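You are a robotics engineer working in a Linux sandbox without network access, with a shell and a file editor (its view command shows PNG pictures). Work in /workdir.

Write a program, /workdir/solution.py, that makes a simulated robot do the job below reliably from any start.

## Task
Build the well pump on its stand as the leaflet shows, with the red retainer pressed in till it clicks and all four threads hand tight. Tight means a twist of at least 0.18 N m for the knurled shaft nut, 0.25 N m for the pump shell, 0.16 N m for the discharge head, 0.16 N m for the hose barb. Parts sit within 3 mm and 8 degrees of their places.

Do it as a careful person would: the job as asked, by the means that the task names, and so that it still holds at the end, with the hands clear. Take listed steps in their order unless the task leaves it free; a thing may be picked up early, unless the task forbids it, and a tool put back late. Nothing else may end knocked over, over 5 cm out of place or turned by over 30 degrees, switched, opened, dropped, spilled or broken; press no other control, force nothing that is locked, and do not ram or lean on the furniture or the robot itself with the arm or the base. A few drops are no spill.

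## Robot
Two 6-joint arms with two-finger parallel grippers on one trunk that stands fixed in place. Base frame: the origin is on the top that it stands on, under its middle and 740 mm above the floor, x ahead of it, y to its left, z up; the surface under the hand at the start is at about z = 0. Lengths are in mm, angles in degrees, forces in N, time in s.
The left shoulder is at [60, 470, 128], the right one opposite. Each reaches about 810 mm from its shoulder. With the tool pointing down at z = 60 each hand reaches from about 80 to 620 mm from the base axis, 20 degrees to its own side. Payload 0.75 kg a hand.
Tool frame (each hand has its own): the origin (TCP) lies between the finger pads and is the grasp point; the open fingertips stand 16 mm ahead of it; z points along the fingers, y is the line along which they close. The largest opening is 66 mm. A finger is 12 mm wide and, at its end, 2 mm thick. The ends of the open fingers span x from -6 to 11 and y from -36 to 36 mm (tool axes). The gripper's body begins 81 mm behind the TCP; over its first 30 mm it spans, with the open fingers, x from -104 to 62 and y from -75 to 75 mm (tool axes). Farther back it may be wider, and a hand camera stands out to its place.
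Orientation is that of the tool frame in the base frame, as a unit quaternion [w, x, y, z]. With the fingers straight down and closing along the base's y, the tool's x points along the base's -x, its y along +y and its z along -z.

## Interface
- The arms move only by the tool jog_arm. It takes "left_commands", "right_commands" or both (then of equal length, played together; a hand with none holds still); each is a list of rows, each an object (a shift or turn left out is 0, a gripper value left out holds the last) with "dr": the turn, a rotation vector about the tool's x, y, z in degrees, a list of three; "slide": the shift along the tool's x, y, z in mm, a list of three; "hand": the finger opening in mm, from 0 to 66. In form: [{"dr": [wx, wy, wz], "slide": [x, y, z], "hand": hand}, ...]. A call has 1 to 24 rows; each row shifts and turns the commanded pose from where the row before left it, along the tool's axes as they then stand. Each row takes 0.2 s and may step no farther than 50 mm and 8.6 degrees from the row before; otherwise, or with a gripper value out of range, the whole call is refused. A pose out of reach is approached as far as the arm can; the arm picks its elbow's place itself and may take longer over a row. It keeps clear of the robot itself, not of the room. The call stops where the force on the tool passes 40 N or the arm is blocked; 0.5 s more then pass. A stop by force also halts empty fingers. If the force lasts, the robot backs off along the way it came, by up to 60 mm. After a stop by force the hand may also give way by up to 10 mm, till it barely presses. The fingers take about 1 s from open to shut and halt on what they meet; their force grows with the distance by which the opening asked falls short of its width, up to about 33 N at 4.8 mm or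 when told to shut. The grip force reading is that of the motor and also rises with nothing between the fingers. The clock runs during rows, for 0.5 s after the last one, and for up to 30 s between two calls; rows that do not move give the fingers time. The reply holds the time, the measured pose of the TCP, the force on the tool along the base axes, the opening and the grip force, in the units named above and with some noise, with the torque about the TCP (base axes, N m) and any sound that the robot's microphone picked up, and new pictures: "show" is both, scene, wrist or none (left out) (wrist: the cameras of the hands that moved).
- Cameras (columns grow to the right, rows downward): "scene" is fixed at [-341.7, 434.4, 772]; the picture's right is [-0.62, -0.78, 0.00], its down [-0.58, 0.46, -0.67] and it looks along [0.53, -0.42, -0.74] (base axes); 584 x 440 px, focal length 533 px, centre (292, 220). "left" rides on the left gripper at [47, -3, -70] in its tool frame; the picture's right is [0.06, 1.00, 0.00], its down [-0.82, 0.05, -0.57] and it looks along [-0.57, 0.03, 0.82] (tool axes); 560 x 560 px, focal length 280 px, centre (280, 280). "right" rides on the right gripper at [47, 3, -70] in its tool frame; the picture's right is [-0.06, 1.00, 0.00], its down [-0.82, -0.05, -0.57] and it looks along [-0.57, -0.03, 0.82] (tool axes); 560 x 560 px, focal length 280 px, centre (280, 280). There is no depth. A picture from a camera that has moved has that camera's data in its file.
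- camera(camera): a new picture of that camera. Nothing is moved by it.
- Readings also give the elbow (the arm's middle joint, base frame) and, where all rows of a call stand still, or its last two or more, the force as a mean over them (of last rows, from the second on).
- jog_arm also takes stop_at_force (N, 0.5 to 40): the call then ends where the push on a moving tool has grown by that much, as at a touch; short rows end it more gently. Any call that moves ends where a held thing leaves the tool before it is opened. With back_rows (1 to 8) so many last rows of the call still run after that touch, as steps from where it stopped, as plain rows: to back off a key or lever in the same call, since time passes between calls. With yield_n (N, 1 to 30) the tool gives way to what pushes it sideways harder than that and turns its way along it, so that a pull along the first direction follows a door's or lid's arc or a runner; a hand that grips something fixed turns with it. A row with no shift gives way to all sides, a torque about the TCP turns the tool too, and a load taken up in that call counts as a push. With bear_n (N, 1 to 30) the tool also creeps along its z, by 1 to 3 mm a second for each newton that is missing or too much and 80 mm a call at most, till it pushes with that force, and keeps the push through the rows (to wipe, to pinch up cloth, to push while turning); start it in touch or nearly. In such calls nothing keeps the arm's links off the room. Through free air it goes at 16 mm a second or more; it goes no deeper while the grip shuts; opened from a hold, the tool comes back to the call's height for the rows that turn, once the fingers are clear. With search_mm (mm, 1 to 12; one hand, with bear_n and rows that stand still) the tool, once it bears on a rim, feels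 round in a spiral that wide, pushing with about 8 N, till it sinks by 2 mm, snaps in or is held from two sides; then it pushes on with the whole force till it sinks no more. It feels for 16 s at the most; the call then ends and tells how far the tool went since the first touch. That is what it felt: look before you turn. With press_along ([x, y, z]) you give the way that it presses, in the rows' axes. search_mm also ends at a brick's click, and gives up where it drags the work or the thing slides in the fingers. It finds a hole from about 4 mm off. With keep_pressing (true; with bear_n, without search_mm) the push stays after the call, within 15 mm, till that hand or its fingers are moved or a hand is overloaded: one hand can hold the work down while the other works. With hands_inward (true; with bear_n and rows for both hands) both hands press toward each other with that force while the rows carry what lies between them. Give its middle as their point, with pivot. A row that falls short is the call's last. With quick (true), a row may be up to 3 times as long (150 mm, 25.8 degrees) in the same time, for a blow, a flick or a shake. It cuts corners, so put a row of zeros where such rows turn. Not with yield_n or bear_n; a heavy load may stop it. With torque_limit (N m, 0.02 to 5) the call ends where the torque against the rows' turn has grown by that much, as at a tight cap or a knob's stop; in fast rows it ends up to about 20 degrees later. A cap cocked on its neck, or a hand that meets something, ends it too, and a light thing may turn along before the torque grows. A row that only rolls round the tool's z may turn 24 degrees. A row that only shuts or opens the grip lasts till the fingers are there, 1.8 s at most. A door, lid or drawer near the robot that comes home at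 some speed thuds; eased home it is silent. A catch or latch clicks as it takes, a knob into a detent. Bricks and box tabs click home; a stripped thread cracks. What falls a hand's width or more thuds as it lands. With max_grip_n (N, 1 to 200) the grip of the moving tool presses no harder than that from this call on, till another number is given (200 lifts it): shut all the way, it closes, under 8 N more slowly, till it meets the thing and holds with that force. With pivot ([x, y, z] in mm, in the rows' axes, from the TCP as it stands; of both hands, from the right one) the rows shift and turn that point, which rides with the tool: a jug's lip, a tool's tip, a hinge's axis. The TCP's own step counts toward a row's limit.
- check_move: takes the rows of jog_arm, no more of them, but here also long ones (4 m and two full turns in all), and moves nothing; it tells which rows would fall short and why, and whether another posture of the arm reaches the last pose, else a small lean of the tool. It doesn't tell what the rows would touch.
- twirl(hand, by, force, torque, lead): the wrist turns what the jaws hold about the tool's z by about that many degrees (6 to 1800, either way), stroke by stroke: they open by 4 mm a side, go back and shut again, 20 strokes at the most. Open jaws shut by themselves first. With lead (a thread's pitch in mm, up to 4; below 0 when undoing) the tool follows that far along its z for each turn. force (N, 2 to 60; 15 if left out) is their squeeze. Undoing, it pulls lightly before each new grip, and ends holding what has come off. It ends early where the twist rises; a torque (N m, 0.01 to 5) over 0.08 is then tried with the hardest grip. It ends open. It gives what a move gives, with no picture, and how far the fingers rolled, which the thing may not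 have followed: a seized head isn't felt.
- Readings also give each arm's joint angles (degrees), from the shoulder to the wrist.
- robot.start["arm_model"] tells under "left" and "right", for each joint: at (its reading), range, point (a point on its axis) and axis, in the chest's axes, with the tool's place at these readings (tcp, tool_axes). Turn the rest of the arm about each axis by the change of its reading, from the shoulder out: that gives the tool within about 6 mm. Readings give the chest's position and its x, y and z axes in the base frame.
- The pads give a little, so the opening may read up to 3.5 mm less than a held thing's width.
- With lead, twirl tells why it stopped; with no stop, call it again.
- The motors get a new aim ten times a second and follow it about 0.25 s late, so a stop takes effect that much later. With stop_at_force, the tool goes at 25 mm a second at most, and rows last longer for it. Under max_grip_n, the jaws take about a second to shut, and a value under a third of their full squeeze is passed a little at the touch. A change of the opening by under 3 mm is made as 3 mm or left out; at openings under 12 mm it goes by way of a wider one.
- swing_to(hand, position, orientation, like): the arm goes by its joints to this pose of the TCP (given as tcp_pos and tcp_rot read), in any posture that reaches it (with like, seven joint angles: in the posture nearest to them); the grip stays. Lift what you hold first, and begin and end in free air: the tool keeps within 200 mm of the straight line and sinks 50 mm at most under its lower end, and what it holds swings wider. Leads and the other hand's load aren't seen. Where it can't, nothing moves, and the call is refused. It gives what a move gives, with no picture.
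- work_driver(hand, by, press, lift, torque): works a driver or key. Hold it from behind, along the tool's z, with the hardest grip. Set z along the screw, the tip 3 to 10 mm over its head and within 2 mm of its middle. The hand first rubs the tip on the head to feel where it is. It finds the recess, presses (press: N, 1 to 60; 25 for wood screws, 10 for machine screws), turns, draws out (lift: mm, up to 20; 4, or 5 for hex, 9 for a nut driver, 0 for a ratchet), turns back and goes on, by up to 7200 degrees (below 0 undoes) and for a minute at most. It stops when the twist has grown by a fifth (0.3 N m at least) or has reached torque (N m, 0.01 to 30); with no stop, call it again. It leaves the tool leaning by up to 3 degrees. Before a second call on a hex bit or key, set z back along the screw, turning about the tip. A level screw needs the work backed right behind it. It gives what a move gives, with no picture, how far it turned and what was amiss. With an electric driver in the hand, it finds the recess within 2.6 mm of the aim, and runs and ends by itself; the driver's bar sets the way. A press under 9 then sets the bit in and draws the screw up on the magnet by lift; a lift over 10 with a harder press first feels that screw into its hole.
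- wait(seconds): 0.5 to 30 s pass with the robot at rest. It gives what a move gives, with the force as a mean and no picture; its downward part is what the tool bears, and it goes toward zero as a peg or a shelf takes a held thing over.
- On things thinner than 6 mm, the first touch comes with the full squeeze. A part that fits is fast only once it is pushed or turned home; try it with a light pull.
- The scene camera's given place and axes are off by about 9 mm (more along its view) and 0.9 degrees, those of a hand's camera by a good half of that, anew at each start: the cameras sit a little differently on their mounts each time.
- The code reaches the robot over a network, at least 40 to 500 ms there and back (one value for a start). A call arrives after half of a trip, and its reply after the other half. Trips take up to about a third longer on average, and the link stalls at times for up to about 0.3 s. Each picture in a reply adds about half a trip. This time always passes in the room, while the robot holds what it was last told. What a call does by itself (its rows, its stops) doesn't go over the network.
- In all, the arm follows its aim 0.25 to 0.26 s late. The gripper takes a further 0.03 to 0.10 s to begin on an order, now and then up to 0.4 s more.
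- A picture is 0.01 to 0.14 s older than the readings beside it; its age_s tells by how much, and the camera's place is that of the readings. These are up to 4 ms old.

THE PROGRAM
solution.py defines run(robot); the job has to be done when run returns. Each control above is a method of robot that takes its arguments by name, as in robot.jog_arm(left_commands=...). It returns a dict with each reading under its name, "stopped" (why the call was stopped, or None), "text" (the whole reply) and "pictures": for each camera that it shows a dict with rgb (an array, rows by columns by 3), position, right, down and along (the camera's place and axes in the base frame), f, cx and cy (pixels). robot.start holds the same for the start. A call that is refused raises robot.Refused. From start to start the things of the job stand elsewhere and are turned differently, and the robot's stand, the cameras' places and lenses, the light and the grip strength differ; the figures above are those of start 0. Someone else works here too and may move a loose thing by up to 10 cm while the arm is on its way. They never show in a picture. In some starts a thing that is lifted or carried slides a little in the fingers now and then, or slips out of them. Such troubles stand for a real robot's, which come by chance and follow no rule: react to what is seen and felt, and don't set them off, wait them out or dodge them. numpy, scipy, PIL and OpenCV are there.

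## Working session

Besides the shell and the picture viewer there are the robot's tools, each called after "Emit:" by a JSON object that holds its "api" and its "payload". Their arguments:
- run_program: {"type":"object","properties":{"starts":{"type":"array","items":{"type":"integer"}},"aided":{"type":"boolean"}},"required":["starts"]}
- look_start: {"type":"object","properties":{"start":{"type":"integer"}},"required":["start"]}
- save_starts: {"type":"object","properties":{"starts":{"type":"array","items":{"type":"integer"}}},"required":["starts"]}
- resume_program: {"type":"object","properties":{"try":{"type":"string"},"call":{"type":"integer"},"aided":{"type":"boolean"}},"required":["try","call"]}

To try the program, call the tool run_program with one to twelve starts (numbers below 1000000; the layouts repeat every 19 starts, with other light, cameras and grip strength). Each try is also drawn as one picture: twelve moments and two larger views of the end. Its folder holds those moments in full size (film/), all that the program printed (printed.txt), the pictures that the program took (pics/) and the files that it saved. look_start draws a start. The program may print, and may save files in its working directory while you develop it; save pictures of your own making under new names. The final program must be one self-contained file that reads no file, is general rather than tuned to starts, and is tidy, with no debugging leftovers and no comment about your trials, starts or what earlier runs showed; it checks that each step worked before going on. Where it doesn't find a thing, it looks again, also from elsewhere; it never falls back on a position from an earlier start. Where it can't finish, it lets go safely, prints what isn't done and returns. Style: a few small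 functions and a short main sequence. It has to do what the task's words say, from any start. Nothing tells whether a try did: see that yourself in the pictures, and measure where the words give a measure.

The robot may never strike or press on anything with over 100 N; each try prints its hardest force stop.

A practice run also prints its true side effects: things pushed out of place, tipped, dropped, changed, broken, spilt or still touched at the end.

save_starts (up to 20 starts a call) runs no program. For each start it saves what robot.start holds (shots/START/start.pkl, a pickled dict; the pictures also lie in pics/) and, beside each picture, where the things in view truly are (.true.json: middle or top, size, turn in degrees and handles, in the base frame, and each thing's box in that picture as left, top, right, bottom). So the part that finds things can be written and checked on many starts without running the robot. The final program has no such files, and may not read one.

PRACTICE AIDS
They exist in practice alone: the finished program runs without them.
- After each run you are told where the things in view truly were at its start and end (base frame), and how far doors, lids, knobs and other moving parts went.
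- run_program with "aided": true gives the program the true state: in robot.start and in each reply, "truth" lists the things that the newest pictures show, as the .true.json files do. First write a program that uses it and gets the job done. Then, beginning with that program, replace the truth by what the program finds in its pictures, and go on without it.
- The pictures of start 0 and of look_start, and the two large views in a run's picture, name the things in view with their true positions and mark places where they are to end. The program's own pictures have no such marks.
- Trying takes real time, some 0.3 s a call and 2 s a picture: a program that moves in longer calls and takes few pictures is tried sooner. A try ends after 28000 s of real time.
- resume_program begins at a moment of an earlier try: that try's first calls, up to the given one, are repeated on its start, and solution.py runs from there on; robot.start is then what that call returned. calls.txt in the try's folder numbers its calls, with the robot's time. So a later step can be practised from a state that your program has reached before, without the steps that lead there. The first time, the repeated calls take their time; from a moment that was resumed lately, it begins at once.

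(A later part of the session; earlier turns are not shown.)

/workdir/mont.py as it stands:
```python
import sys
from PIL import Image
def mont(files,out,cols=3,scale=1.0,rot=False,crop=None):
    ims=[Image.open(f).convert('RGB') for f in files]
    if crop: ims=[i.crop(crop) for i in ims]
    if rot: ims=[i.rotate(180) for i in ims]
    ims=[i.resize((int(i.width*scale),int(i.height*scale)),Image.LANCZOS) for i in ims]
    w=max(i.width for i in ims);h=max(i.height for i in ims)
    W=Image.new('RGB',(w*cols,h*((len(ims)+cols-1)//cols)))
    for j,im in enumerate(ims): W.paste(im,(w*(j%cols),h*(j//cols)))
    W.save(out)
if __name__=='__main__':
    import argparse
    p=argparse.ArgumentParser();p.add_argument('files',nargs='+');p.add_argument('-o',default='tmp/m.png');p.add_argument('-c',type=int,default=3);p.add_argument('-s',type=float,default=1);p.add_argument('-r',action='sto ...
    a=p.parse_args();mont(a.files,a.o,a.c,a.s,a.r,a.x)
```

View /workdir/tmp/m.png

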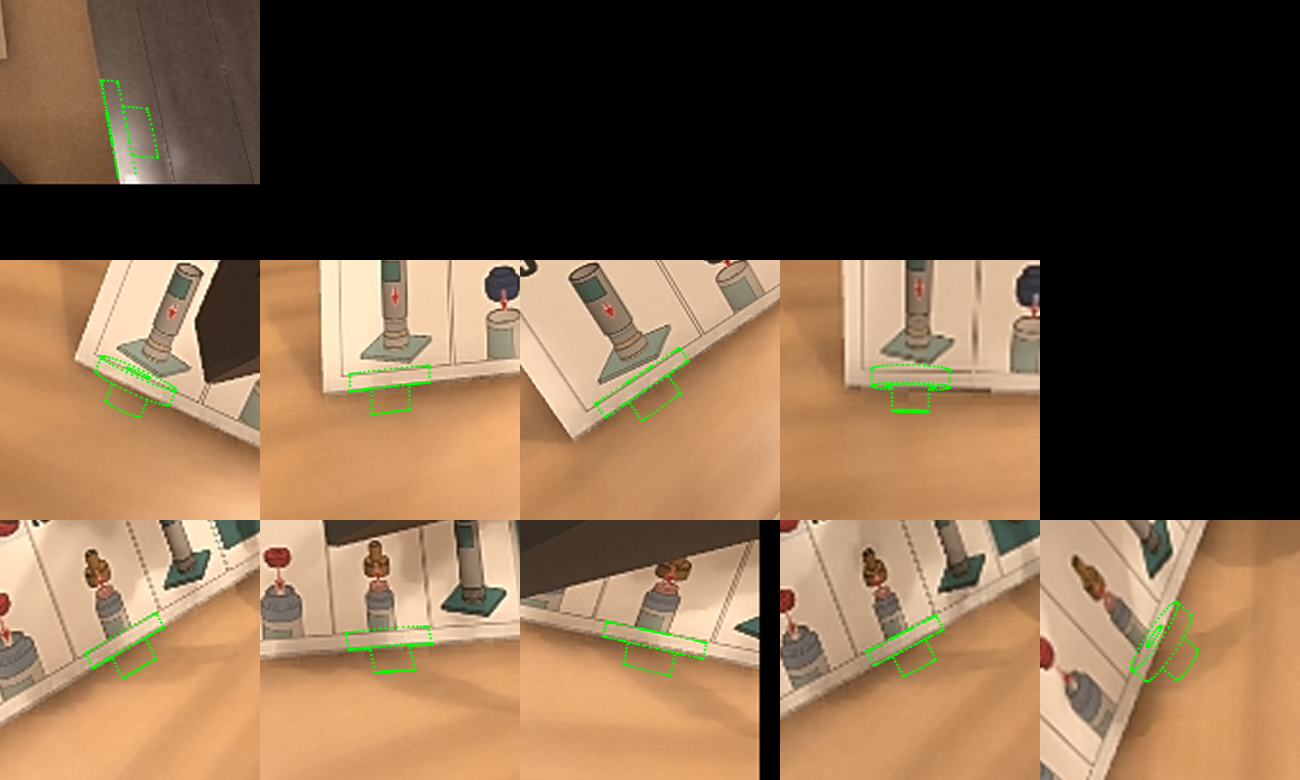

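```bash
cd /workdir; grep -h " found " runs/04[568]_*/dbg.txt | sed 's/^[0-9]* [0-9]*s found //' | awk '{t=$(NF-1); if (t>45) print}' | sort | awk '{print}' | cut -c1-80; P=runs/050_start95/pics; ./py mont.py -r -c 5 -s 1 -x 130 110 430 410 $P/{634,647,650,665,666,681,684,711,712,724,739,758,786,787,801}_right.png -o tmp/m.png
```

```text
bearing sleeve [197.95 267.41 18.5 ] 89.96 0.69
bearing sleeve [215.29 297.03 18.39] 89.90 0.70
diffuser [-49.77 419.8 38.85] 124.27 0.47
diffuser [152.69 124.47 31.05] 179.10 0.71
diffuser [158.94 58.6 30.43] 156.84 0.68
diffuser [331.7 179.74 21.68] 179.07 0.62
diffuser [331.92 179.49 21.74] 179.50 0.64
discharge head [ 139.35 -354.19 43.07] 180.00 0.55
discharge head [ 98.94 -30.61 29.02] 90.07 0.50
hose barb [ 168.01 -128.73 25.95] 90.05 0.57
hose barb [277.37 4.8 25.79] 90.62 0.61
inlet screen [180.18 60.25 28.96] 90.09 0.58
pump shell [ 149.74 -250.88 36.92] 89.34 0.71
pump shell [ 156.26 -241.82 36.94] 89.50 0.72
pump shell [ 197.46 -132.1 37.72] 90.17 0.71
pump shell [ 207.86 -254.17 41.15] 94.62 0.54
pump shell [ 274.01 -432.31 29.1 ] 86.71 0.65
pump shell [ 278.8 -344.05 28.98] 90.35 0.78
pump shell [329.94 30.6 27.38] 90.21 0.64
valve poppet [ 121.7 -261.03 31. ] 113.23 0.46
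valve poppet [ 123.41 -263.32 26.38] 104.63 0.51
valve poppet [ 130.89 -151.43 32.62] 131.33 0.44
valve poppet [ 131.25 -154.16 28.34] 120.71 0.60
valve poppet [ 159.48 -203.41 23.02] 97.09 0.51
valve poppet [ 193.01 -440.49 19.66] 101.29 0.49
valve poppet [ 96.97 -164.88 25.07] 101.13 0.56
```

View /workdir/tmp/m.png

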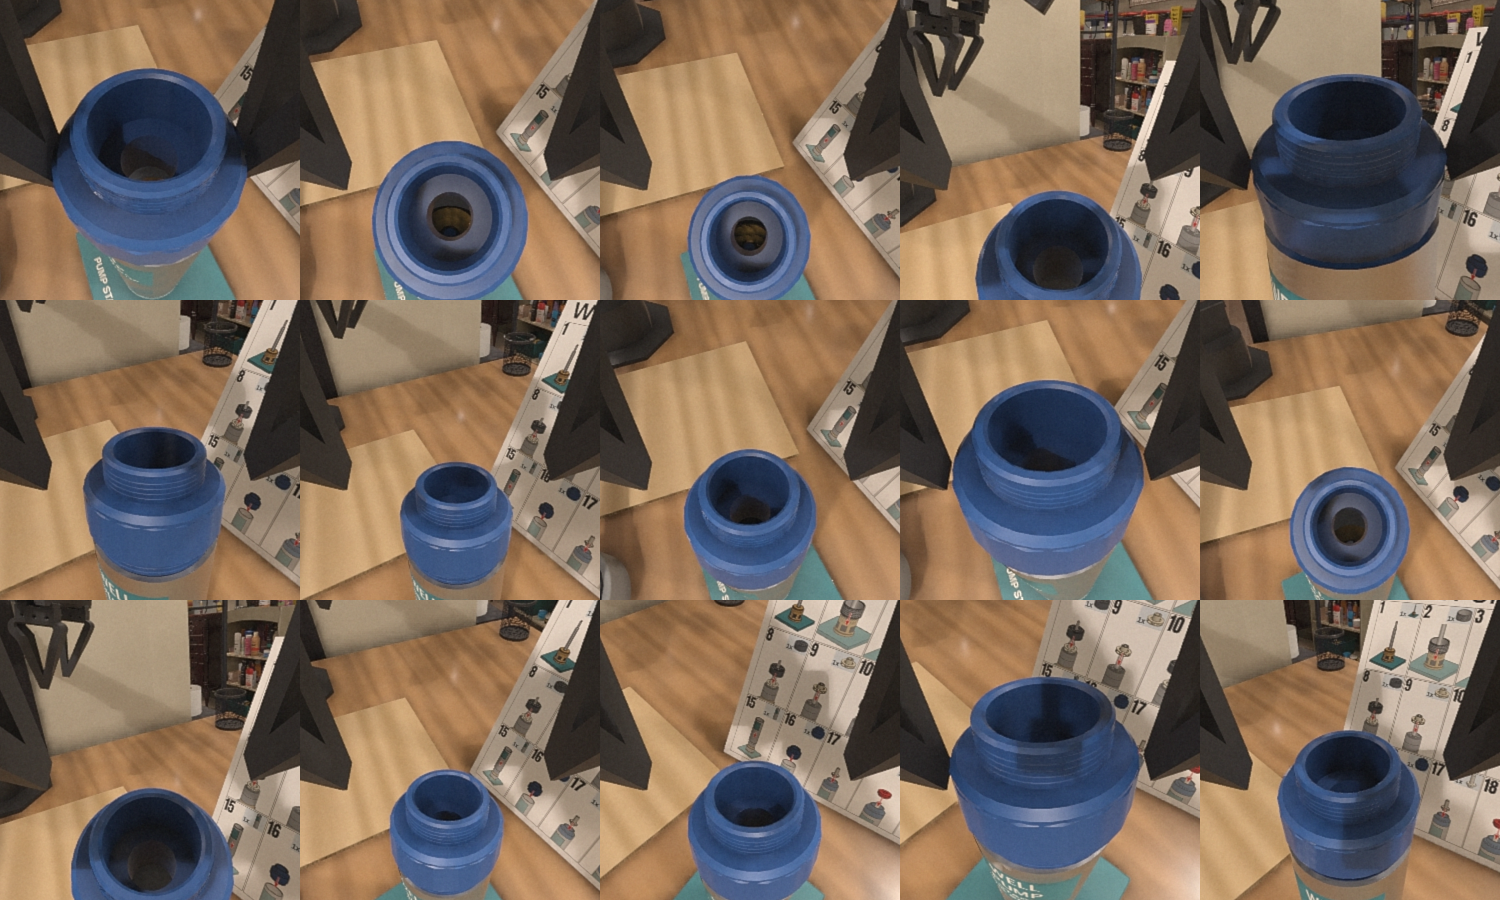

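```bash
cd /workdir; cmp solution.py bak/final_049.py && echo same; wc -l solution.py src/*; ls runs | tail -15
```

```text
same
  1655 solution.py
    85 src/a_head.py
   230 src/b_arm.py
   193 src/c_view.py
    92 src/d_calib.py
   101 src/e_parts.py
   168 src/f_find.py
    89 src/g_plan.py
   220 src/h_bench.py
   208 src/i_hand.py
   301 src/j_build.py
    68 src/z_dev.py
  3410 total
046_start75
047_start64
048_start64
049_start80
049_start82
049_start85
049_start87
049_start88
049_start94
050_start100
050_start102
050_start95
050_start96
050_start97
050_start98
```

```bash
cd /workdir; cat src/h_bench*
```

```text
# ---------------------------------------------------------------- the bench

# Views over the left half of the table (x, y, z, yaw, pitch); the right arm takes them mirrored.
TOUR = np.array([(200, 240, 250, 0, -10), (60, 185, 240, 0, -10), (110, 180, 222, -60, 0), (130, 180, 222, -135, -5),
                 (170, 130, 215, -115, 35), (190, 110, 215, -75, 20), (200, 120, 215, -35, 35), (220, 160, 215, 10, 10),
                 (180, 70, 225, -75, 35), (170, 230, 240, -45, -15)])
ELSEWHERE = np.array([(260, 250, 235, -100, -15), (230, 300, 235, -30, -12), (60, 220, 235, -110, -15)])
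PARKED = (200, 260, 250, -30, -12)


def viewpoint(arm, x, y, z, yaw, pitch):
    return tool([x, y * arm.sign, z], yaw * arm.sign, pitch)


def on_pump(arm, height, angle=0.0):
    return arm.stand @ shift(Z * height) @ turn(Z * angle)


def on_axis(arm, T):
    return length((inverse(arm.stand) @ T)[:2, 3]) < 15


def sits(arm, step, T, highest):
    """Whether a step's part at T stands straight on the pump, no higher than that. Small parts measure less well."""
    T, play = inverse(arm.stand) @ T, 2 if step.kind.shape.radius > 19 else 3.5
    return length(T[:2, 3]) < 2 * play and step.seat - play - 1 < T[2, 3] < highest + play and tilt_of(T) < 3 * play


class Bench:
    """What is known of the table: the loose parts, the stand, what is built on it, and the fixed things."""

    def __init__(self, robot):
        self.arms = [Arm(robot, 'right'), Arm(robot, 'left')]
        self.busy = self.arms[-1]    # the other arm is out of the way
        self.parts, self.done, self.pump = [], [], pump_shape([])
        self.mishaps = 0    # in the step at hand
        self.fixed = robot_surface(self.arms)

    @property
    def todo(self):
        return LEAFLET[len(self.done):]

    def missing(self):
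        """The kinds of the parts that are still needed and whose places are not known."""
        return list((Counter(step.kind for step in self.todo) - Counter(part.kind for part in self.parts)).elements())

    def on_pump(self):
        """The part that is on the pump but not yet done with, in a list."""
        return [part for part in self.parts if on_axis(self.busy, part.pose)][-1:]

    def neighbours(self, part):
        """The loose parts that may be in the way of fingers that take this one, the nearest first."""
        gaps = {other: length(other.hull()[:, None] - part.hull()).min() for other in self.parts if other is not part}
        return sorted((other for other in gaps if gaps[other] < 50), key=gaps.get)

    def placed(self, step):
        """Whether the step's part has got down the pump as far as it goes without a turn or a click."""
        return any(sits(self.busy, step, part.pose, step.rest) for part in self.on_pump())

    def nearer_arm(self):
        """The arm that reaches the top of the pump more easily."""
        return min(self.arms, key=lambda arm: length(arm.stand[:3, 3] - arm.shoulder) + 20 * (arm is not self.busy))

    def move_stand(self, arm, T):
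        """Notes that an arm has seen the stand at T. For the other arm it has slid and turned by as much."""
        slide = gap(arm.stand, T) * (1, 1, 0, 0, 0, 1)
        for each in self.arms:
            each.stand = T if each is arm else nudged(each.stand, slide)

    def finish(self, step):
        self.parts.remove(*self.on_pump())
        self.done.append(step)
        self.pump = pump_shape(self.done)
        if step.thread:
            look_at_stand(self, self.busy, [self.busy.look()])

    def ranked(self, options):
        """Options in the order of their costs; after mishaps, those that are nearly as good get their turn."""
        return sorted(options, key=lambda option: option[0] + CHANCE.normal(0, 0.7 * self.mishaps))

    def obstacles(self, arm, without=None):
        """Points on everything that this arm has to keep clear of."""
        plate = np.mgrid[-60:61:20, -60:61:20, 10:11].reshape(3, -1).T
        return np.vstack([self.fixed, apply(arm.stand, np.vstack([self.pump.hull, plate]))]
                         + [part.hull() for part in self.parts if part is not without])

    def taken(self, arm):
        """The circles on the table where no further part can be."""
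        behind_leaflet = [(foot + 100 * X, 90) for foot in self.fixed if foot[0] > 250 and foot[2] == 0]
        return ([(np.zeros(3), 52), (arm.stand[:3, 3], 30)] + [(each.foot, 125) for each in self.arms] + behind_leaflet
                + [(apply(part.pose, Z * z), part.kind.shape.radius) for part in self.parts
                   for z in np.arange(10, part.kind.shape.height, 30)])

    def travel(self, arm, T, **options):
        if arm is not self.busy:
            self.park()
            self.busy = arm
        arm.follow(route(arm, arm.solve(T), self.obstacles(arm)), **options)

    def park(self):
        self.travel(self.busy, viewpoint(self.busy, *PARKED))

    def shape_on_axis(self, step):
        """The shape of a step's part, as far as the pump lets it be seen."""
        cores = [profile - (0, step.rest) for profile in self.pump.profiles]
        return Shape(step.kind.shape.profiles, cores=cores)


def find_stand(bench, arm, views):
    """Looks for the stand anywhere on the table. Tells whether it was found."""
    for place in likely_places(STAND, views, arm.table, [], 3):
        T, support = locate_stand(bench.pump, place[:3, 3] * (1, 1, 0), views)
        dbg('stand', T[:3, 3], yaw_of(T[:, 0]), support)  #DBG
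        if support > FOUND:
            arm.stand = T
            return True
    return False


def look_at_stand(bench, arm, views):
    """Measures anew where the stand is, since it shifts a little as it is worked on. Tells whether it was seen."""
    close, wide = (refine(bench.pump, T, views, [2, 2, 0, 0.5, 0.5, 1])
                   for T in (arm.stand, search(bench.pump, arm.stand, views, [6, 6, 0, 0, 0, 8], count=800)))
    T, support = wide if wide[1] > close[1] + 0.02 else close
    dbg('stand', gap(arm.stand, T)[[0, 1, 5]], support, tilt_of(T))  #DBG
    if support > STILL_THERE:
        bench.move_stand(arm, T)
    return support > STILL_THERE


def find_parts(bench, arm, views, kinds):
    """Adds the missing parts of these kinds that the views show, standing or else lying."""
    for kind in (kind for kind in PLAINEST_FIRST if kind in kinds):
        for lying in (False, True):
            count = bench.missing().count(kind)
            for place in likely_places(kind, views, arm.table, bench.taken(arm), count + 6, lying) if count else ():
                T, support = (locate_lying if lying else locate_standing)(kind, place, views)
                dbg('found' if support > FOUND else 'not', kind.name, T[:3, 3], tilt_of(T), support)  #DBG
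                if support > FOUND:
                    bench.parts.append(Part(kind, oriented(kind, T, views)))
                if kind not in bench.missing():
                    break


def find_on_axis(bench, arm, views):
    """Adds the next part if it has come to rest on the pump, where it is most likely in its place."""
    step = bench.todo[0]
    shape, views = bench.shape_on_axis(step), best_views(views, on_pump(arm, step.rest)[:3, 3])
    heights = [step.rest, *np.arange(step.seat, max(step.gates) + 9, 10)]
    fits = [measure(shape, on_pump(arm, z), views, 6, 15) for z in heights]
    fits = [(support + 0.05 * sits(arm, step, T, step.rest), T) for T, support in fits
            if (inverse(arm.stand) @ T)[2, 3] > step.seat - 3]
    support, T = max(fits, key=lambda fit: fit[0], default=(0, None))
    if fits: dbg('on axis', (inverse(arm.stand) @ T)[:3, 3], tilt_of(T), support)  #DBG
    if support > FOUND + 0.02:
        bench.parts.append(Part(step.kind, oriented(step.kind, T, views)))


def own_kinds(arm):
    return [step.kind for step in LEAFLET if step.kind.side == arm.side]


def survey(bench, arm):
    """The arm looks over its half of the table, calibrates itself, and finds the stand and the parts there."""
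    shots = []
    for aside in (0, 1, -1):
        for place in TOUR + aside * np.array([8, 0, 5, -8, 0]):
            arm.follow(arm.sweep(arm.solve(viewpoint(arm, *place))), look=True)
            shots = shots[-15:] + [arm.shot()]
        matches = feature_matches([picture for _, _, picture in shots])
        if calibrate(arm, shots, matches) and find_heading(arm, shots):
            views = [View(arm, *shot) for shot in shots]
            arm.table = table_colour(views)
            if find_stand(bench, arm, views):
                arm.spots = even_spots(arm, views)
                bench.fixed = np.vstack([bench.fixed, leaflet_surface(triangulated(views, matches))])
                return find_parts(bench, arm, views, own_kinds(arm))
    raise Trouble('the %s arm has not found its bearings' % arm.side)


def take_stock(bench):
    """Finds everything on the table; an arm that has missed a part looks again from elsewhere."""
    for arm in bench.arms:
        arm.go(shift([-20, 0, 25]) @ arm.pose, viewpoint(arm, *PARKED))
    for arm in bench.arms:
        survey(bench, arm)
    for arm in bench.arms:
        if set(bench.missing()) & set(own_kinds(arm)):
            look_around(bench, arm)


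def look_around(bench, arm):
    """Looks over the arm's half of the table again, from other places, and finds the things there anew."""
    views = []
    for place in np.vstack([TOUR[:-1], ELSEWHERE]):
        T = viewpoint(arm, *place + CHANCE.uniform(-1, 1, 5) * (20, 20, 0, 15, 5) + (0, 0, 10, 0, 0))
        if awkwardness(arm, [T], FULL_OPEN + 20, bench.obstacles(arm)) < 5:
            bench.travel(arm, T, hand=FULL_OPEN, look=True)
            views.append(arm.look())
    if not look_at_stand(bench, arm, best_views(views, on_pump(arm, 60)[:3, 3])):
        if not find_stand(bench, arm, views):
            raise Trouble('the stand is not to be seen')
        for each in bench.arms:
            each.stand = arm.stand
    arm.spots = even_spots(arm, views)
    for part in list(bench.parts):
        near = best_views(views, apply(part.pose, Z * part.kind.top[2]))
        if on_axis(arm, part.pose):
            bench.parts.remove(part)
        elif part.pose[1, 3] * arm.sign > -40 and len(near) > 1:
            part.pose, support = measure(part.kind.shape, part.pose, near, 4, 5)
            if not shows(part.pose, support):
                dbg('gone', part.kind.name, part.pose[:3, 3], support)  #DBG
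                bench.parts.remove(part)
            part.pose = oriented(part.kind, part.pose, views)
    find_parts(bench, arm, views, own_kinds(arm) + [bench.todo[0].kind])
    if bench.todo[0].kind in bench.missing():
        find_on_axis(bench, arm, views)
```

```bash
cd /workdir; cat src/a_head.py src/e_parts.py src/f_find.py
```

```text
"""Builds the well pump on its stand.

Each arm first calibrates itself from its own pictures. Every part is then found and measured by fitting its
outline to the hand camera's pictures, picked, measured again in the fingers, and brought onto the pump's axis.
Lengths are in mm, angles in degrees; a pose is a 4 x 4 matrix in the base frame.
"""
from collections import Counter
from contextlib import suppress
from functools import cache

import cv2
import numpy as np
from scipy.spatial.transform import Rotation

X, Y, Z = np.eye(3)
CHANCE = np.random.default_rng(0)


class Trouble(Exception):
    """A step did not work."""


# ---------------------------------------------------------------- poses

def turn(vector):
    """The pose that turns by a rotation vector."""
    T = np.eye(4)
    T[:3, :3] = cv2.Rodrigues(np.radians(np.asarray(vector, float)))[0]
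    return T


def shift(vector):
    T = np.eye(4)
    T[:3, 3] = vector
    return T


def pose(position, axes):
    T = shift(position)
    T[:3, :3] = Rotation.from_matrix(axes).as_matrix()
    return T


def inverse(T):
    return np.linalg.inv(T)


def apply(T, points):
    return np.asarray(points, float) @ T[:3, :3].T + T[:3, 3]


def turn_of(T):
    return Rotation.from_matrix(T[:3, :3]).as_rotvec(degrees=True)


def gap(A, B):
    """The shift and the turn, along the base axes, that lead from pose A to pose B."""
    return np.r_[B[:3, 3] - A[:3, 3], turn_of(B @ inverse(A))]


def nudged(T, step):
    """T shifted and turned about its own origin, along the base axes."""
    return shift(T[:3, 3] + step[:3]) @ turn(step[3:]) @ shift(-T[:3, 3]) @ T


def tool(position, yaw, pitch=0.0):
    """The tool pointing down, its camera facing the way of yaw, the fingers swung that way by pitch."""
    return shift(position) @ turn(Z * yaw) @ turn(Y * (180 - pitch))


def wrap(angle, period=360.0):
    return (angle + period / 2) % period - period / 2


def length(vector):
    return np.linalg.norm(vector, axis=-1)


def tilt_of(T):
    return np.degrees(np.arccos(np.clip(T[2, 2], -1, 1)))


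def yaw_of(vector):
    return np.degrees(np.arctan2(vector[1], vector[0]))



# ---------------------------------------------------------------- the parts and the leaflet

def tube(bore, radius, top, foot=0):
    return [(bore, foot), (radius, foot), (radius, top), (bore, top)]


def hexagon(flats, height):
    return circle(flats / 3 ** 0.5, height, 6)


class Kind:
    """A kind of part: its shape, how it looks from above, and where it is gripped.

    side: the side on which it is laid out. top: a ring on its upper side (inner radius, outer radius, height).
    colour: that ring's, against the table's. waist: the diameter and the height at which the fingers take it.
    belly: the same for when it has fallen over.
    """

    def __init__(self, name, side, profiles, top, colour, waist, belly=None):
        self.name, self.side, self.shape = name, side, Shape(profiles)
        self.top, self.colour, self.waist, self.belly = top, colour, waist, belly or waist


SCREEN = Kind('inlet screen', 'right', [tube(25.5, 28, 26)],
              top=(24, 29, 26), colour=(0.25, -0.22, -0.35), waist=(56, 18))
IMPELLER = Kind('impeller', 'left', [[(6.2, 0), (20.1, 0), (20.1, 8.1), (12.9, 8.1), (12.9, 2), (9.5, 2), (9.5, 20),
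                                      (6.2, 20)]],
                top=(12, 20, 8), colour=(0.3, -0.2, -0.23), waist=(19, 15.5), belly=(40, 4))
DIFFUSER = Kind('diffuser', 'left', [[(21.8, 0), (24.5, 0), (24.5, 20.1), (21.4, 20.1), (21.4, 22.6), (10, 22.6),
                                      (10, 18), (21.8, 18)]],
                top=(8, 24, 22), colour=(-0.43, -0.24, -0.41), waist=(49, 10))
SLEEVE = Kind('bearing sleeve', 'left', [[(4.3, 0), (9.4, 0), (9.4, 12), (5.1, 12), (4.3, 11.2)]],
              top=(0, 9, 12), colour=(-0.5, -0.22, -0.39), waist=(19, 8))
NUT = Kind('shaft nut', 'left', [[(4.1, 0), (14.1, 0), (14.1, 12), (4.9, 12), (4.1, 11.2)]],
           top=(4, 14, 12), colour=(0.1, 0.0, 0.5), waist=(27, 7))
SHELL = Kind('pump shell', 'right', [tube(25.5, 28, 156)],
             top=(24, 29, 156), colour=(0.35, -0.27, -0.39), waist=(56, 130), belly=(56, 85))
HEAD = Kind('discharge head', 'right', [[(9, 0), (25, 0), (25, 10.6), (28.2, 10.6), (28.2, 27.6), (26, 30.4),
                                         (20, 30.4), (20, 41.5), (15.8, 41.5), (15.8, 22.5), (9, 22.5)]],
            top=(9, 28, 30), colour=(-0.25, -0.52, -0.85), waist=(56, 20))
POPPET = Kind('valve poppet', 'right', [[(0, 0), (6.8, 0), (6.8, 9.9), (14, 9.9), (14, 12.8), (6, 12.8), (6, 41.6),
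                                         (0, 41.6)]],
              top=(0, 14, 13), colour=(0.3, -0.23, -0.33), waist=(12, 36))
RETAINER = Kind('retainer', 'right', [[(8, 0), (14.3, 0), (15.8, 2), (15.8, 6), (18.5, 6), (18.5, 14), (6.5, 14),
                                       (6.5, 2)]],
                top=(6, 18, 14), colour=(0.0, 0.85, -0.3), waist=(37, 12))
BARB = Kind('hose barb', 'right', [[(20, 0), (25.3, 0), (25.3, 24), (23.4, 26.2), (11.4, 26.2), (11.4, 58), (8.7, 58),
                                    (8.7, 22), (20, 22)]],
            top=(9, 25, 26), colour=(-0.2, 0.16, 0.58), waist=(50, 14))
STAND = Kind('stand', None, [[(0, 10), (28.5, 10), (28.5, 18), (24.5, 18), (24.5, 57), (21.7, 57), (21.7, 60), (0, 60)],
                             tube(0, 4, 186, 158)],
             top=(30, 62, 10), colour=(-0.17, -0.8, -0.44), waist=None)
PLAINEST_FIRST = [HEAD, RETAINER, BARB, POPPET, SHELL, SCREEN, DIFFUSER, IMPELLER, NUT, SLEEVE]
TUBES = [SCREEN, SLEEVE, NUT, SHELL]    # alike at both ends
PLATE = np.array([[60, 60, 10], [-60, 60, 10], [-60, -60, 10], [60, -60, 10]])
TRUNK = Shape([[(0, 0), (50.3, 0), (50.3, 46.5), (46, 51.5), (0, 51.5)]], cores=[tube(0, 38, 51.5, 40)])


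class Step:
    """A step of the leaflet. Heights are those of the part's foot over the table.

    seat: where it ends. rest: where it is let go, if that is higher. drop: how much higher still it may be let go.
    gates: where it meets something that it has little play on. tight: below this it takes a firm push.
    thread: the pitch of its thread and the twist that makes it tight.
    """

    def __init__(self, kind, seat, gates, rest=None, drop=0, tight=0, thread=None):
        self.kind, self.seat, self.gates, self.drop, self.tight, self.thread = kind, seat, gates, drop, tight, thread
        self.rest = rest or seat
        self.symmetry = 60 if kind is IMPELLER else 10    # the steps in which it may be turned about the axis


LEAFLET = [
    Step(SCREEN, 18, [186, 57], drop=25),
    *(step for rise in range(0, 100, 20) for step in (Step(IMPELLER, 60 + rise, [184, 156], tight=153),
                                                      Step(DIFFUSER, 57 + rise, [168, 62 + rise]))),
    Step(SLEEVE, 160, [186]),
    Step(NUT, 172, [186], rest=179, thread=(1.25, 0.18)),
    Step(SHELL, 44, [157], rest=50, thread=(2, 0.25)),
    Step(HEAD, 190, [200], rest=196, thread=(2, 0.16)),
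    Step(POPPET, 204, [223, 212], rest=207),
    Step(RETAINER, 226, [244], rest=228.5),
    Step(BARB, 220, [240], rest=226, thread=(2, 0.16))]


class Part:
    def __init__(self, kind, pose, waist=None):
        self.kind, self.pose = kind, pose
        self.waist = waist or (kind.waist if tilt_of(pose) < 45 else kind.belly)

    def hull(self):
        return apply(self.pose, self.kind.shape.hull)


def pump_shape(steps):
    """The stand with these steps done. Its x axis points at the label and at a corner of the shaft."""
    profiles = [profile + (0, step.seat) for step in steps for profile in step.kind.shape.profiles]
    edges = np.vstack([polygon(PLATE, 40), segments(hexagon(11.8, 60), hexagon(11.8, 153), 25)])
    return Shape(STAND.shape.profiles + profiles, edges, cores=[tube(0, 5.9, 158, 58)])


# ---------------------------------------------------------------- finding things

CELL = 2.0
TABLE = np.mgrid[-110:520:CELL, -540:540:CELL, 0:1][..., 0].transpose(1, 2, 0)
FOUND, STILL_THERE = 0.42, 0.33    # the share of its edges that a thing has to show: anywhere, and at its known place


def shows(T, support):
    """Whether a loose part that is expected at T shows enough of its edges. One that lies shows fewer."""
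    return support > (STILL_THERE + 0.03 if 45 < tilt_of(T) < 150 else FOUND)


def colours_at(views, points):
    """Each view's colours at the points, and how much it counts there: most from above."""
    colours, weights = [], []
    for view in views:
        pixels, sight = view.project(points), view.eye - points
        colours.append(sample(view.colour, pixels))
        weights.append(sample(view.clear, pixels) * np.maximum(sight[..., 2] / length(sight) - 0.45, 0) ** 2)
    return np.array(colours), np.array(weights)


def table_colour(views):
    colours, weights = colours_at(views, TABLE[35:195:4, 90:-90:4])
    return np.median(colours[weights > 0.02], axis=0)


def likeness(colours, colour):
    """Above 0 where colours, taken against the table's, are nearer to this colour than to the table's."""
    scale = np.array([0.5, 1, 1])
    nearer = length(colours * scale) - 1.3 * length((colours - colour) * scale)
    return np.clip(nearer / length(colour * scale), -0.3, 1)


def laid(shape, tilt):
    """The pose of a shape that is tilted about y and touches the table, with its middle over the origin."""
    hull = apply(turn(Y * tilt), shape.hull)
    return shift(-np.r_[hull[:, :2].mean(0), hull[:, 2].min()]) @ turn(Y * tilt)


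def likely_places(kind, views, table, taken, count, lying=False):
    """The places on the table, outside the taken circles, at which the colours are most like a part of this kind."""
    (inner, outer, height), shape = kind.top, kind.shape
    grid, turns = np.dstack(np.mgrid[-50:51, -50:51]) * CELL, [turn(Z * yaw) for yaw in range(0, 180, 15)]
    if lying:
        height = 1.5 * shape.radius
        outside = [(abs(grid @ T[:2, :2]) - (shape.height / 2, 0.8 * shape.radius)).max(-1) for T in turns]
    else:
        outside = [np.where(length(grid) < inner, 1, length(grid) - outer)]
    colours, weights = colours_at(views, TABLE + Z * (height + 6))
    like = (likeness(colours - table, kind.colour) * weights).sum(0) / (weights.sum(0) + 0.02)
    masks = [(far <= 0, abs(far - 11) < 5) for far in outside]
    score = np.array([cv2.filter2D(like, -1, 1.3 * on / on.sum() - around / around.sum()) for on, around in masks])
    for place, reach in taken:
        score[:, length(TABLE[..., :2] - place[:2]) < reach + 0.5 * outer] = -1
    for _ in range(count):
        way, row, column = np.unravel_index(score.argmax(), score.shape)
        if score.max() > 0.25:
            yield shift(TABLE[row, column] + 6 * Z) @ turns[way]
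        score[:, length(TABLE - TABLE[row, column]) < outer + 12] = -1


def even_spots(arm, views):
    """Spots where the arm can set a part down, the evenest and handiest first."""
    colours, weights = colours_at(views, TABLE + 4 * Z)
    mosaic = ((colours - arm.table) * weights[..., None]).sum(0) / (weights.sum(0)[..., None] + 1e-6)
    change = length(np.dstack(np.gradient(cv2.GaussianBlur(mosaic, (0, 0), 1.5), axis=(0, 1))))
    rough = cv2.dilate(change + (weights.sum(0) < 0.03), cv2.getStructuringElement(cv2.MORPH_ELLIPSE, (33, 33)))
    spots, rough = TABLE[::8, ::8].reshape(-1, 3), rough[::8, ::8].ravel()
    spots = spots[np.argsort(100 * rough + length(spots - (200, 210 * arm.sign, 0)) / 50)]
    within = (abs(spots - (170, 220 * arm.sign, 0)) < (170, 230, 1)).all(1) & (length(spots - arm.foot) > BERTH + 15)
    return spots[within][:300]


def best_views(views, point, count=5):
    """The views that show a point unhidden and from nearest."""
    shown = [view for view in views if sample(view.clear, view.project(point + circle(12, 0, 8))[None]).mean() > 0.7]
    return sorted(shown, key=lambda view: length(view.eye - point))[:count]


def locate_standing(kind, place, views):
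    """Fits a part that stands or leans on either end near a place. Returns its pose and the share of edges found."""
    shape, views, fits = kind.shape, best_views(views, apply(place, Z * kind.top[2])), []
    for tilt in (0,) if kind in TUBES else (0, 180):
        for lean, count in ((0, 500), (28, 6000)):
            T = search(shape, place @ laid(shape, tilt), views, [6, 6, 5, lean, lean, 0], count=count)
            fits.append(refine(shape, T, views, [2, 2, 2, lean / 4, lean / 4, 0]))
    return max(fits, key=lambda fit: fit[1] + 0.03 * (tilt_of(fit[0]) < 0.1) + 0.06 * (tilt_of(fit[0]) < 90))


def locate_lying(kind, place, views):
    """Fits a part that lies in any direction about at a place. Returns its pose and the share of its edges found."""
    shape, views = kind.shape, best_views(views, apply(place, Z * kind.shape.radius))

    def fit(T, count):
        T = search(shape, T, views, [6, 6, 5 + shape.height / 8, 15, 10, 0], count=count)
        return refine(shape, T, views, [2, 2, 2, 4, 3, 0])

    rough = [fit(place @ turn(Z * yaw) @ laid(shape, tilt), 1000)
             for tilt in ((90,) if kind in TUBES else (90, 110, 130)) for yaw in range(0, 360, 30)]
    best = sorted(rough, key=lambda each: -each[1])[:3]
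    return max(best + [fit(T, 4000) for T, _ in best], key=lambda each: each[1])


def end_for_end(kind, T):
    return T @ shift(Z * kind.shape.height) @ turn(X * 180)


def label_seen(T, views):
    """How much of the shell's teal label the views show at its upper end, less what they show at the lower one."""
    rings = np.array([circle(28, z, 90) for z in (*range(100, 140, 4), *range(20, 60, 4))])
    points, outward, seen = apply(T, rings), (rings * (1, 1, 0)) @ T[:3, :3].T, 0
    for view in views:
        shown = (sample(view.clear, view.project(points)) > 0.9) & (((view.eye - points) * outward).sum(-1) > 0)
        if shown.any():
            colours = sample(view.colour, view.project(points))
            _, red, green = (colours - np.median(colours[shown], axis=0)).transpose(2, 0, 1)
            teal = shown & (red < -0.3) & (green - red > 0.3)
            seen += teal[:10].sum() - teal[10:].sum()
    dbg('label', seen)  #DBG
    return seen


def turned_to_socket(T, views):
    """An impeller's pose, turned so that its x axis points at a corner of its hexagonal hole."""
    socket, views = Wire(polygon(hexagon(12.1, 20), 10)), best_views(views, apply(T, 20 * Z)) or views
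    poses = [T @ turn(Z * angle) for angle in range(0, 60, 10)]
    return max((refine(socket, each, views, [0.3, 0.3, 0.1, 0.1, 0.1, 5]) for each in poses), key=lambda fit: fit[1])[0]


def oriented(kind, T, views):
    """A part's pose with what its round outline does not tell: the shell's upper end, the turn of an impeller."""
    if kind is SHELL and label_seen(T, views) < -8:
        return end_for_end(kind, T)
    return turned_to_socket(T, views) if kind is IMPELLER else T


def locate_stand(shape, place, views):
    """Fits the stand about at a place. Returns its pose and the share of its edges found."""
    views = best_views(views, place + 40 * Z, 6) or views
    plate = Wire(polygon(PLATE, 30))
    poses = [search(plate, shift(place) @ turn(Z * yaw), views, [15, 15, 2, 0, 0, 15], count=3000)
             for yaw in (0, 30, 60)]
    T = max((refine(plate, each, views, [2, 2, 1, 0, 0, 2]) for each in poses), key=lambda fit: fit[1])[0]

    def lettering(side):
        colours, weights = colours_at(views, apply(side, np.mgrid[42:53, -28:29, 10:11][..., 0].T))
        weights = weights * (colours[..., 1] < 0.15)    # not the brass
        white = (colours[..., :2].sum(-1) * weights).sum((1, 2)) / (weights.sum((1, 2)) + 1e-9)
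        return np.percentile(white[weights.sum((1, 2)) >= 0.2 * weights.sum((1, 2)).max()], 30)

    sides = [T @ turn(Z * angle) for angle in range(0, 360, 90)]
    return refine(shape, max(sides, key=lettering), views, [2, 2, 2, 0.5, 0.5, 1])


def leaflet_surface(points):
    """Points all over the leaflet, which is the plane behind the parts that holds most of the given points."""
    points = points[(abs(points - (420, 0, 205)) < (190, 400, 195)).all(1)]
    a, b, c = points[CHANCE.integers(len(points), size=(3, 300))]
    normals = np.cross(b - a, c - a)
    near = abs(points @ normals.T - (a * normals).sum(1)) < 4 * length(normals)
    points = points[near[:, near.sum(0).argmax()]]
    plane = np.linalg.lstsq(np.c_[np.ones(len(points)), points[:, 1:]], points[:, 0], rcond=None)[0]
    low, high = np.percentile(points[:, 1], [0.5, 99.5])
    y, z = (grid.ravel() for grid in np.mgrid[low - 30:high + 30:22j, 0:280:15j])
    return np.c_[plane[0] + plane[1] * y + plane[2] * z, y, z]
```

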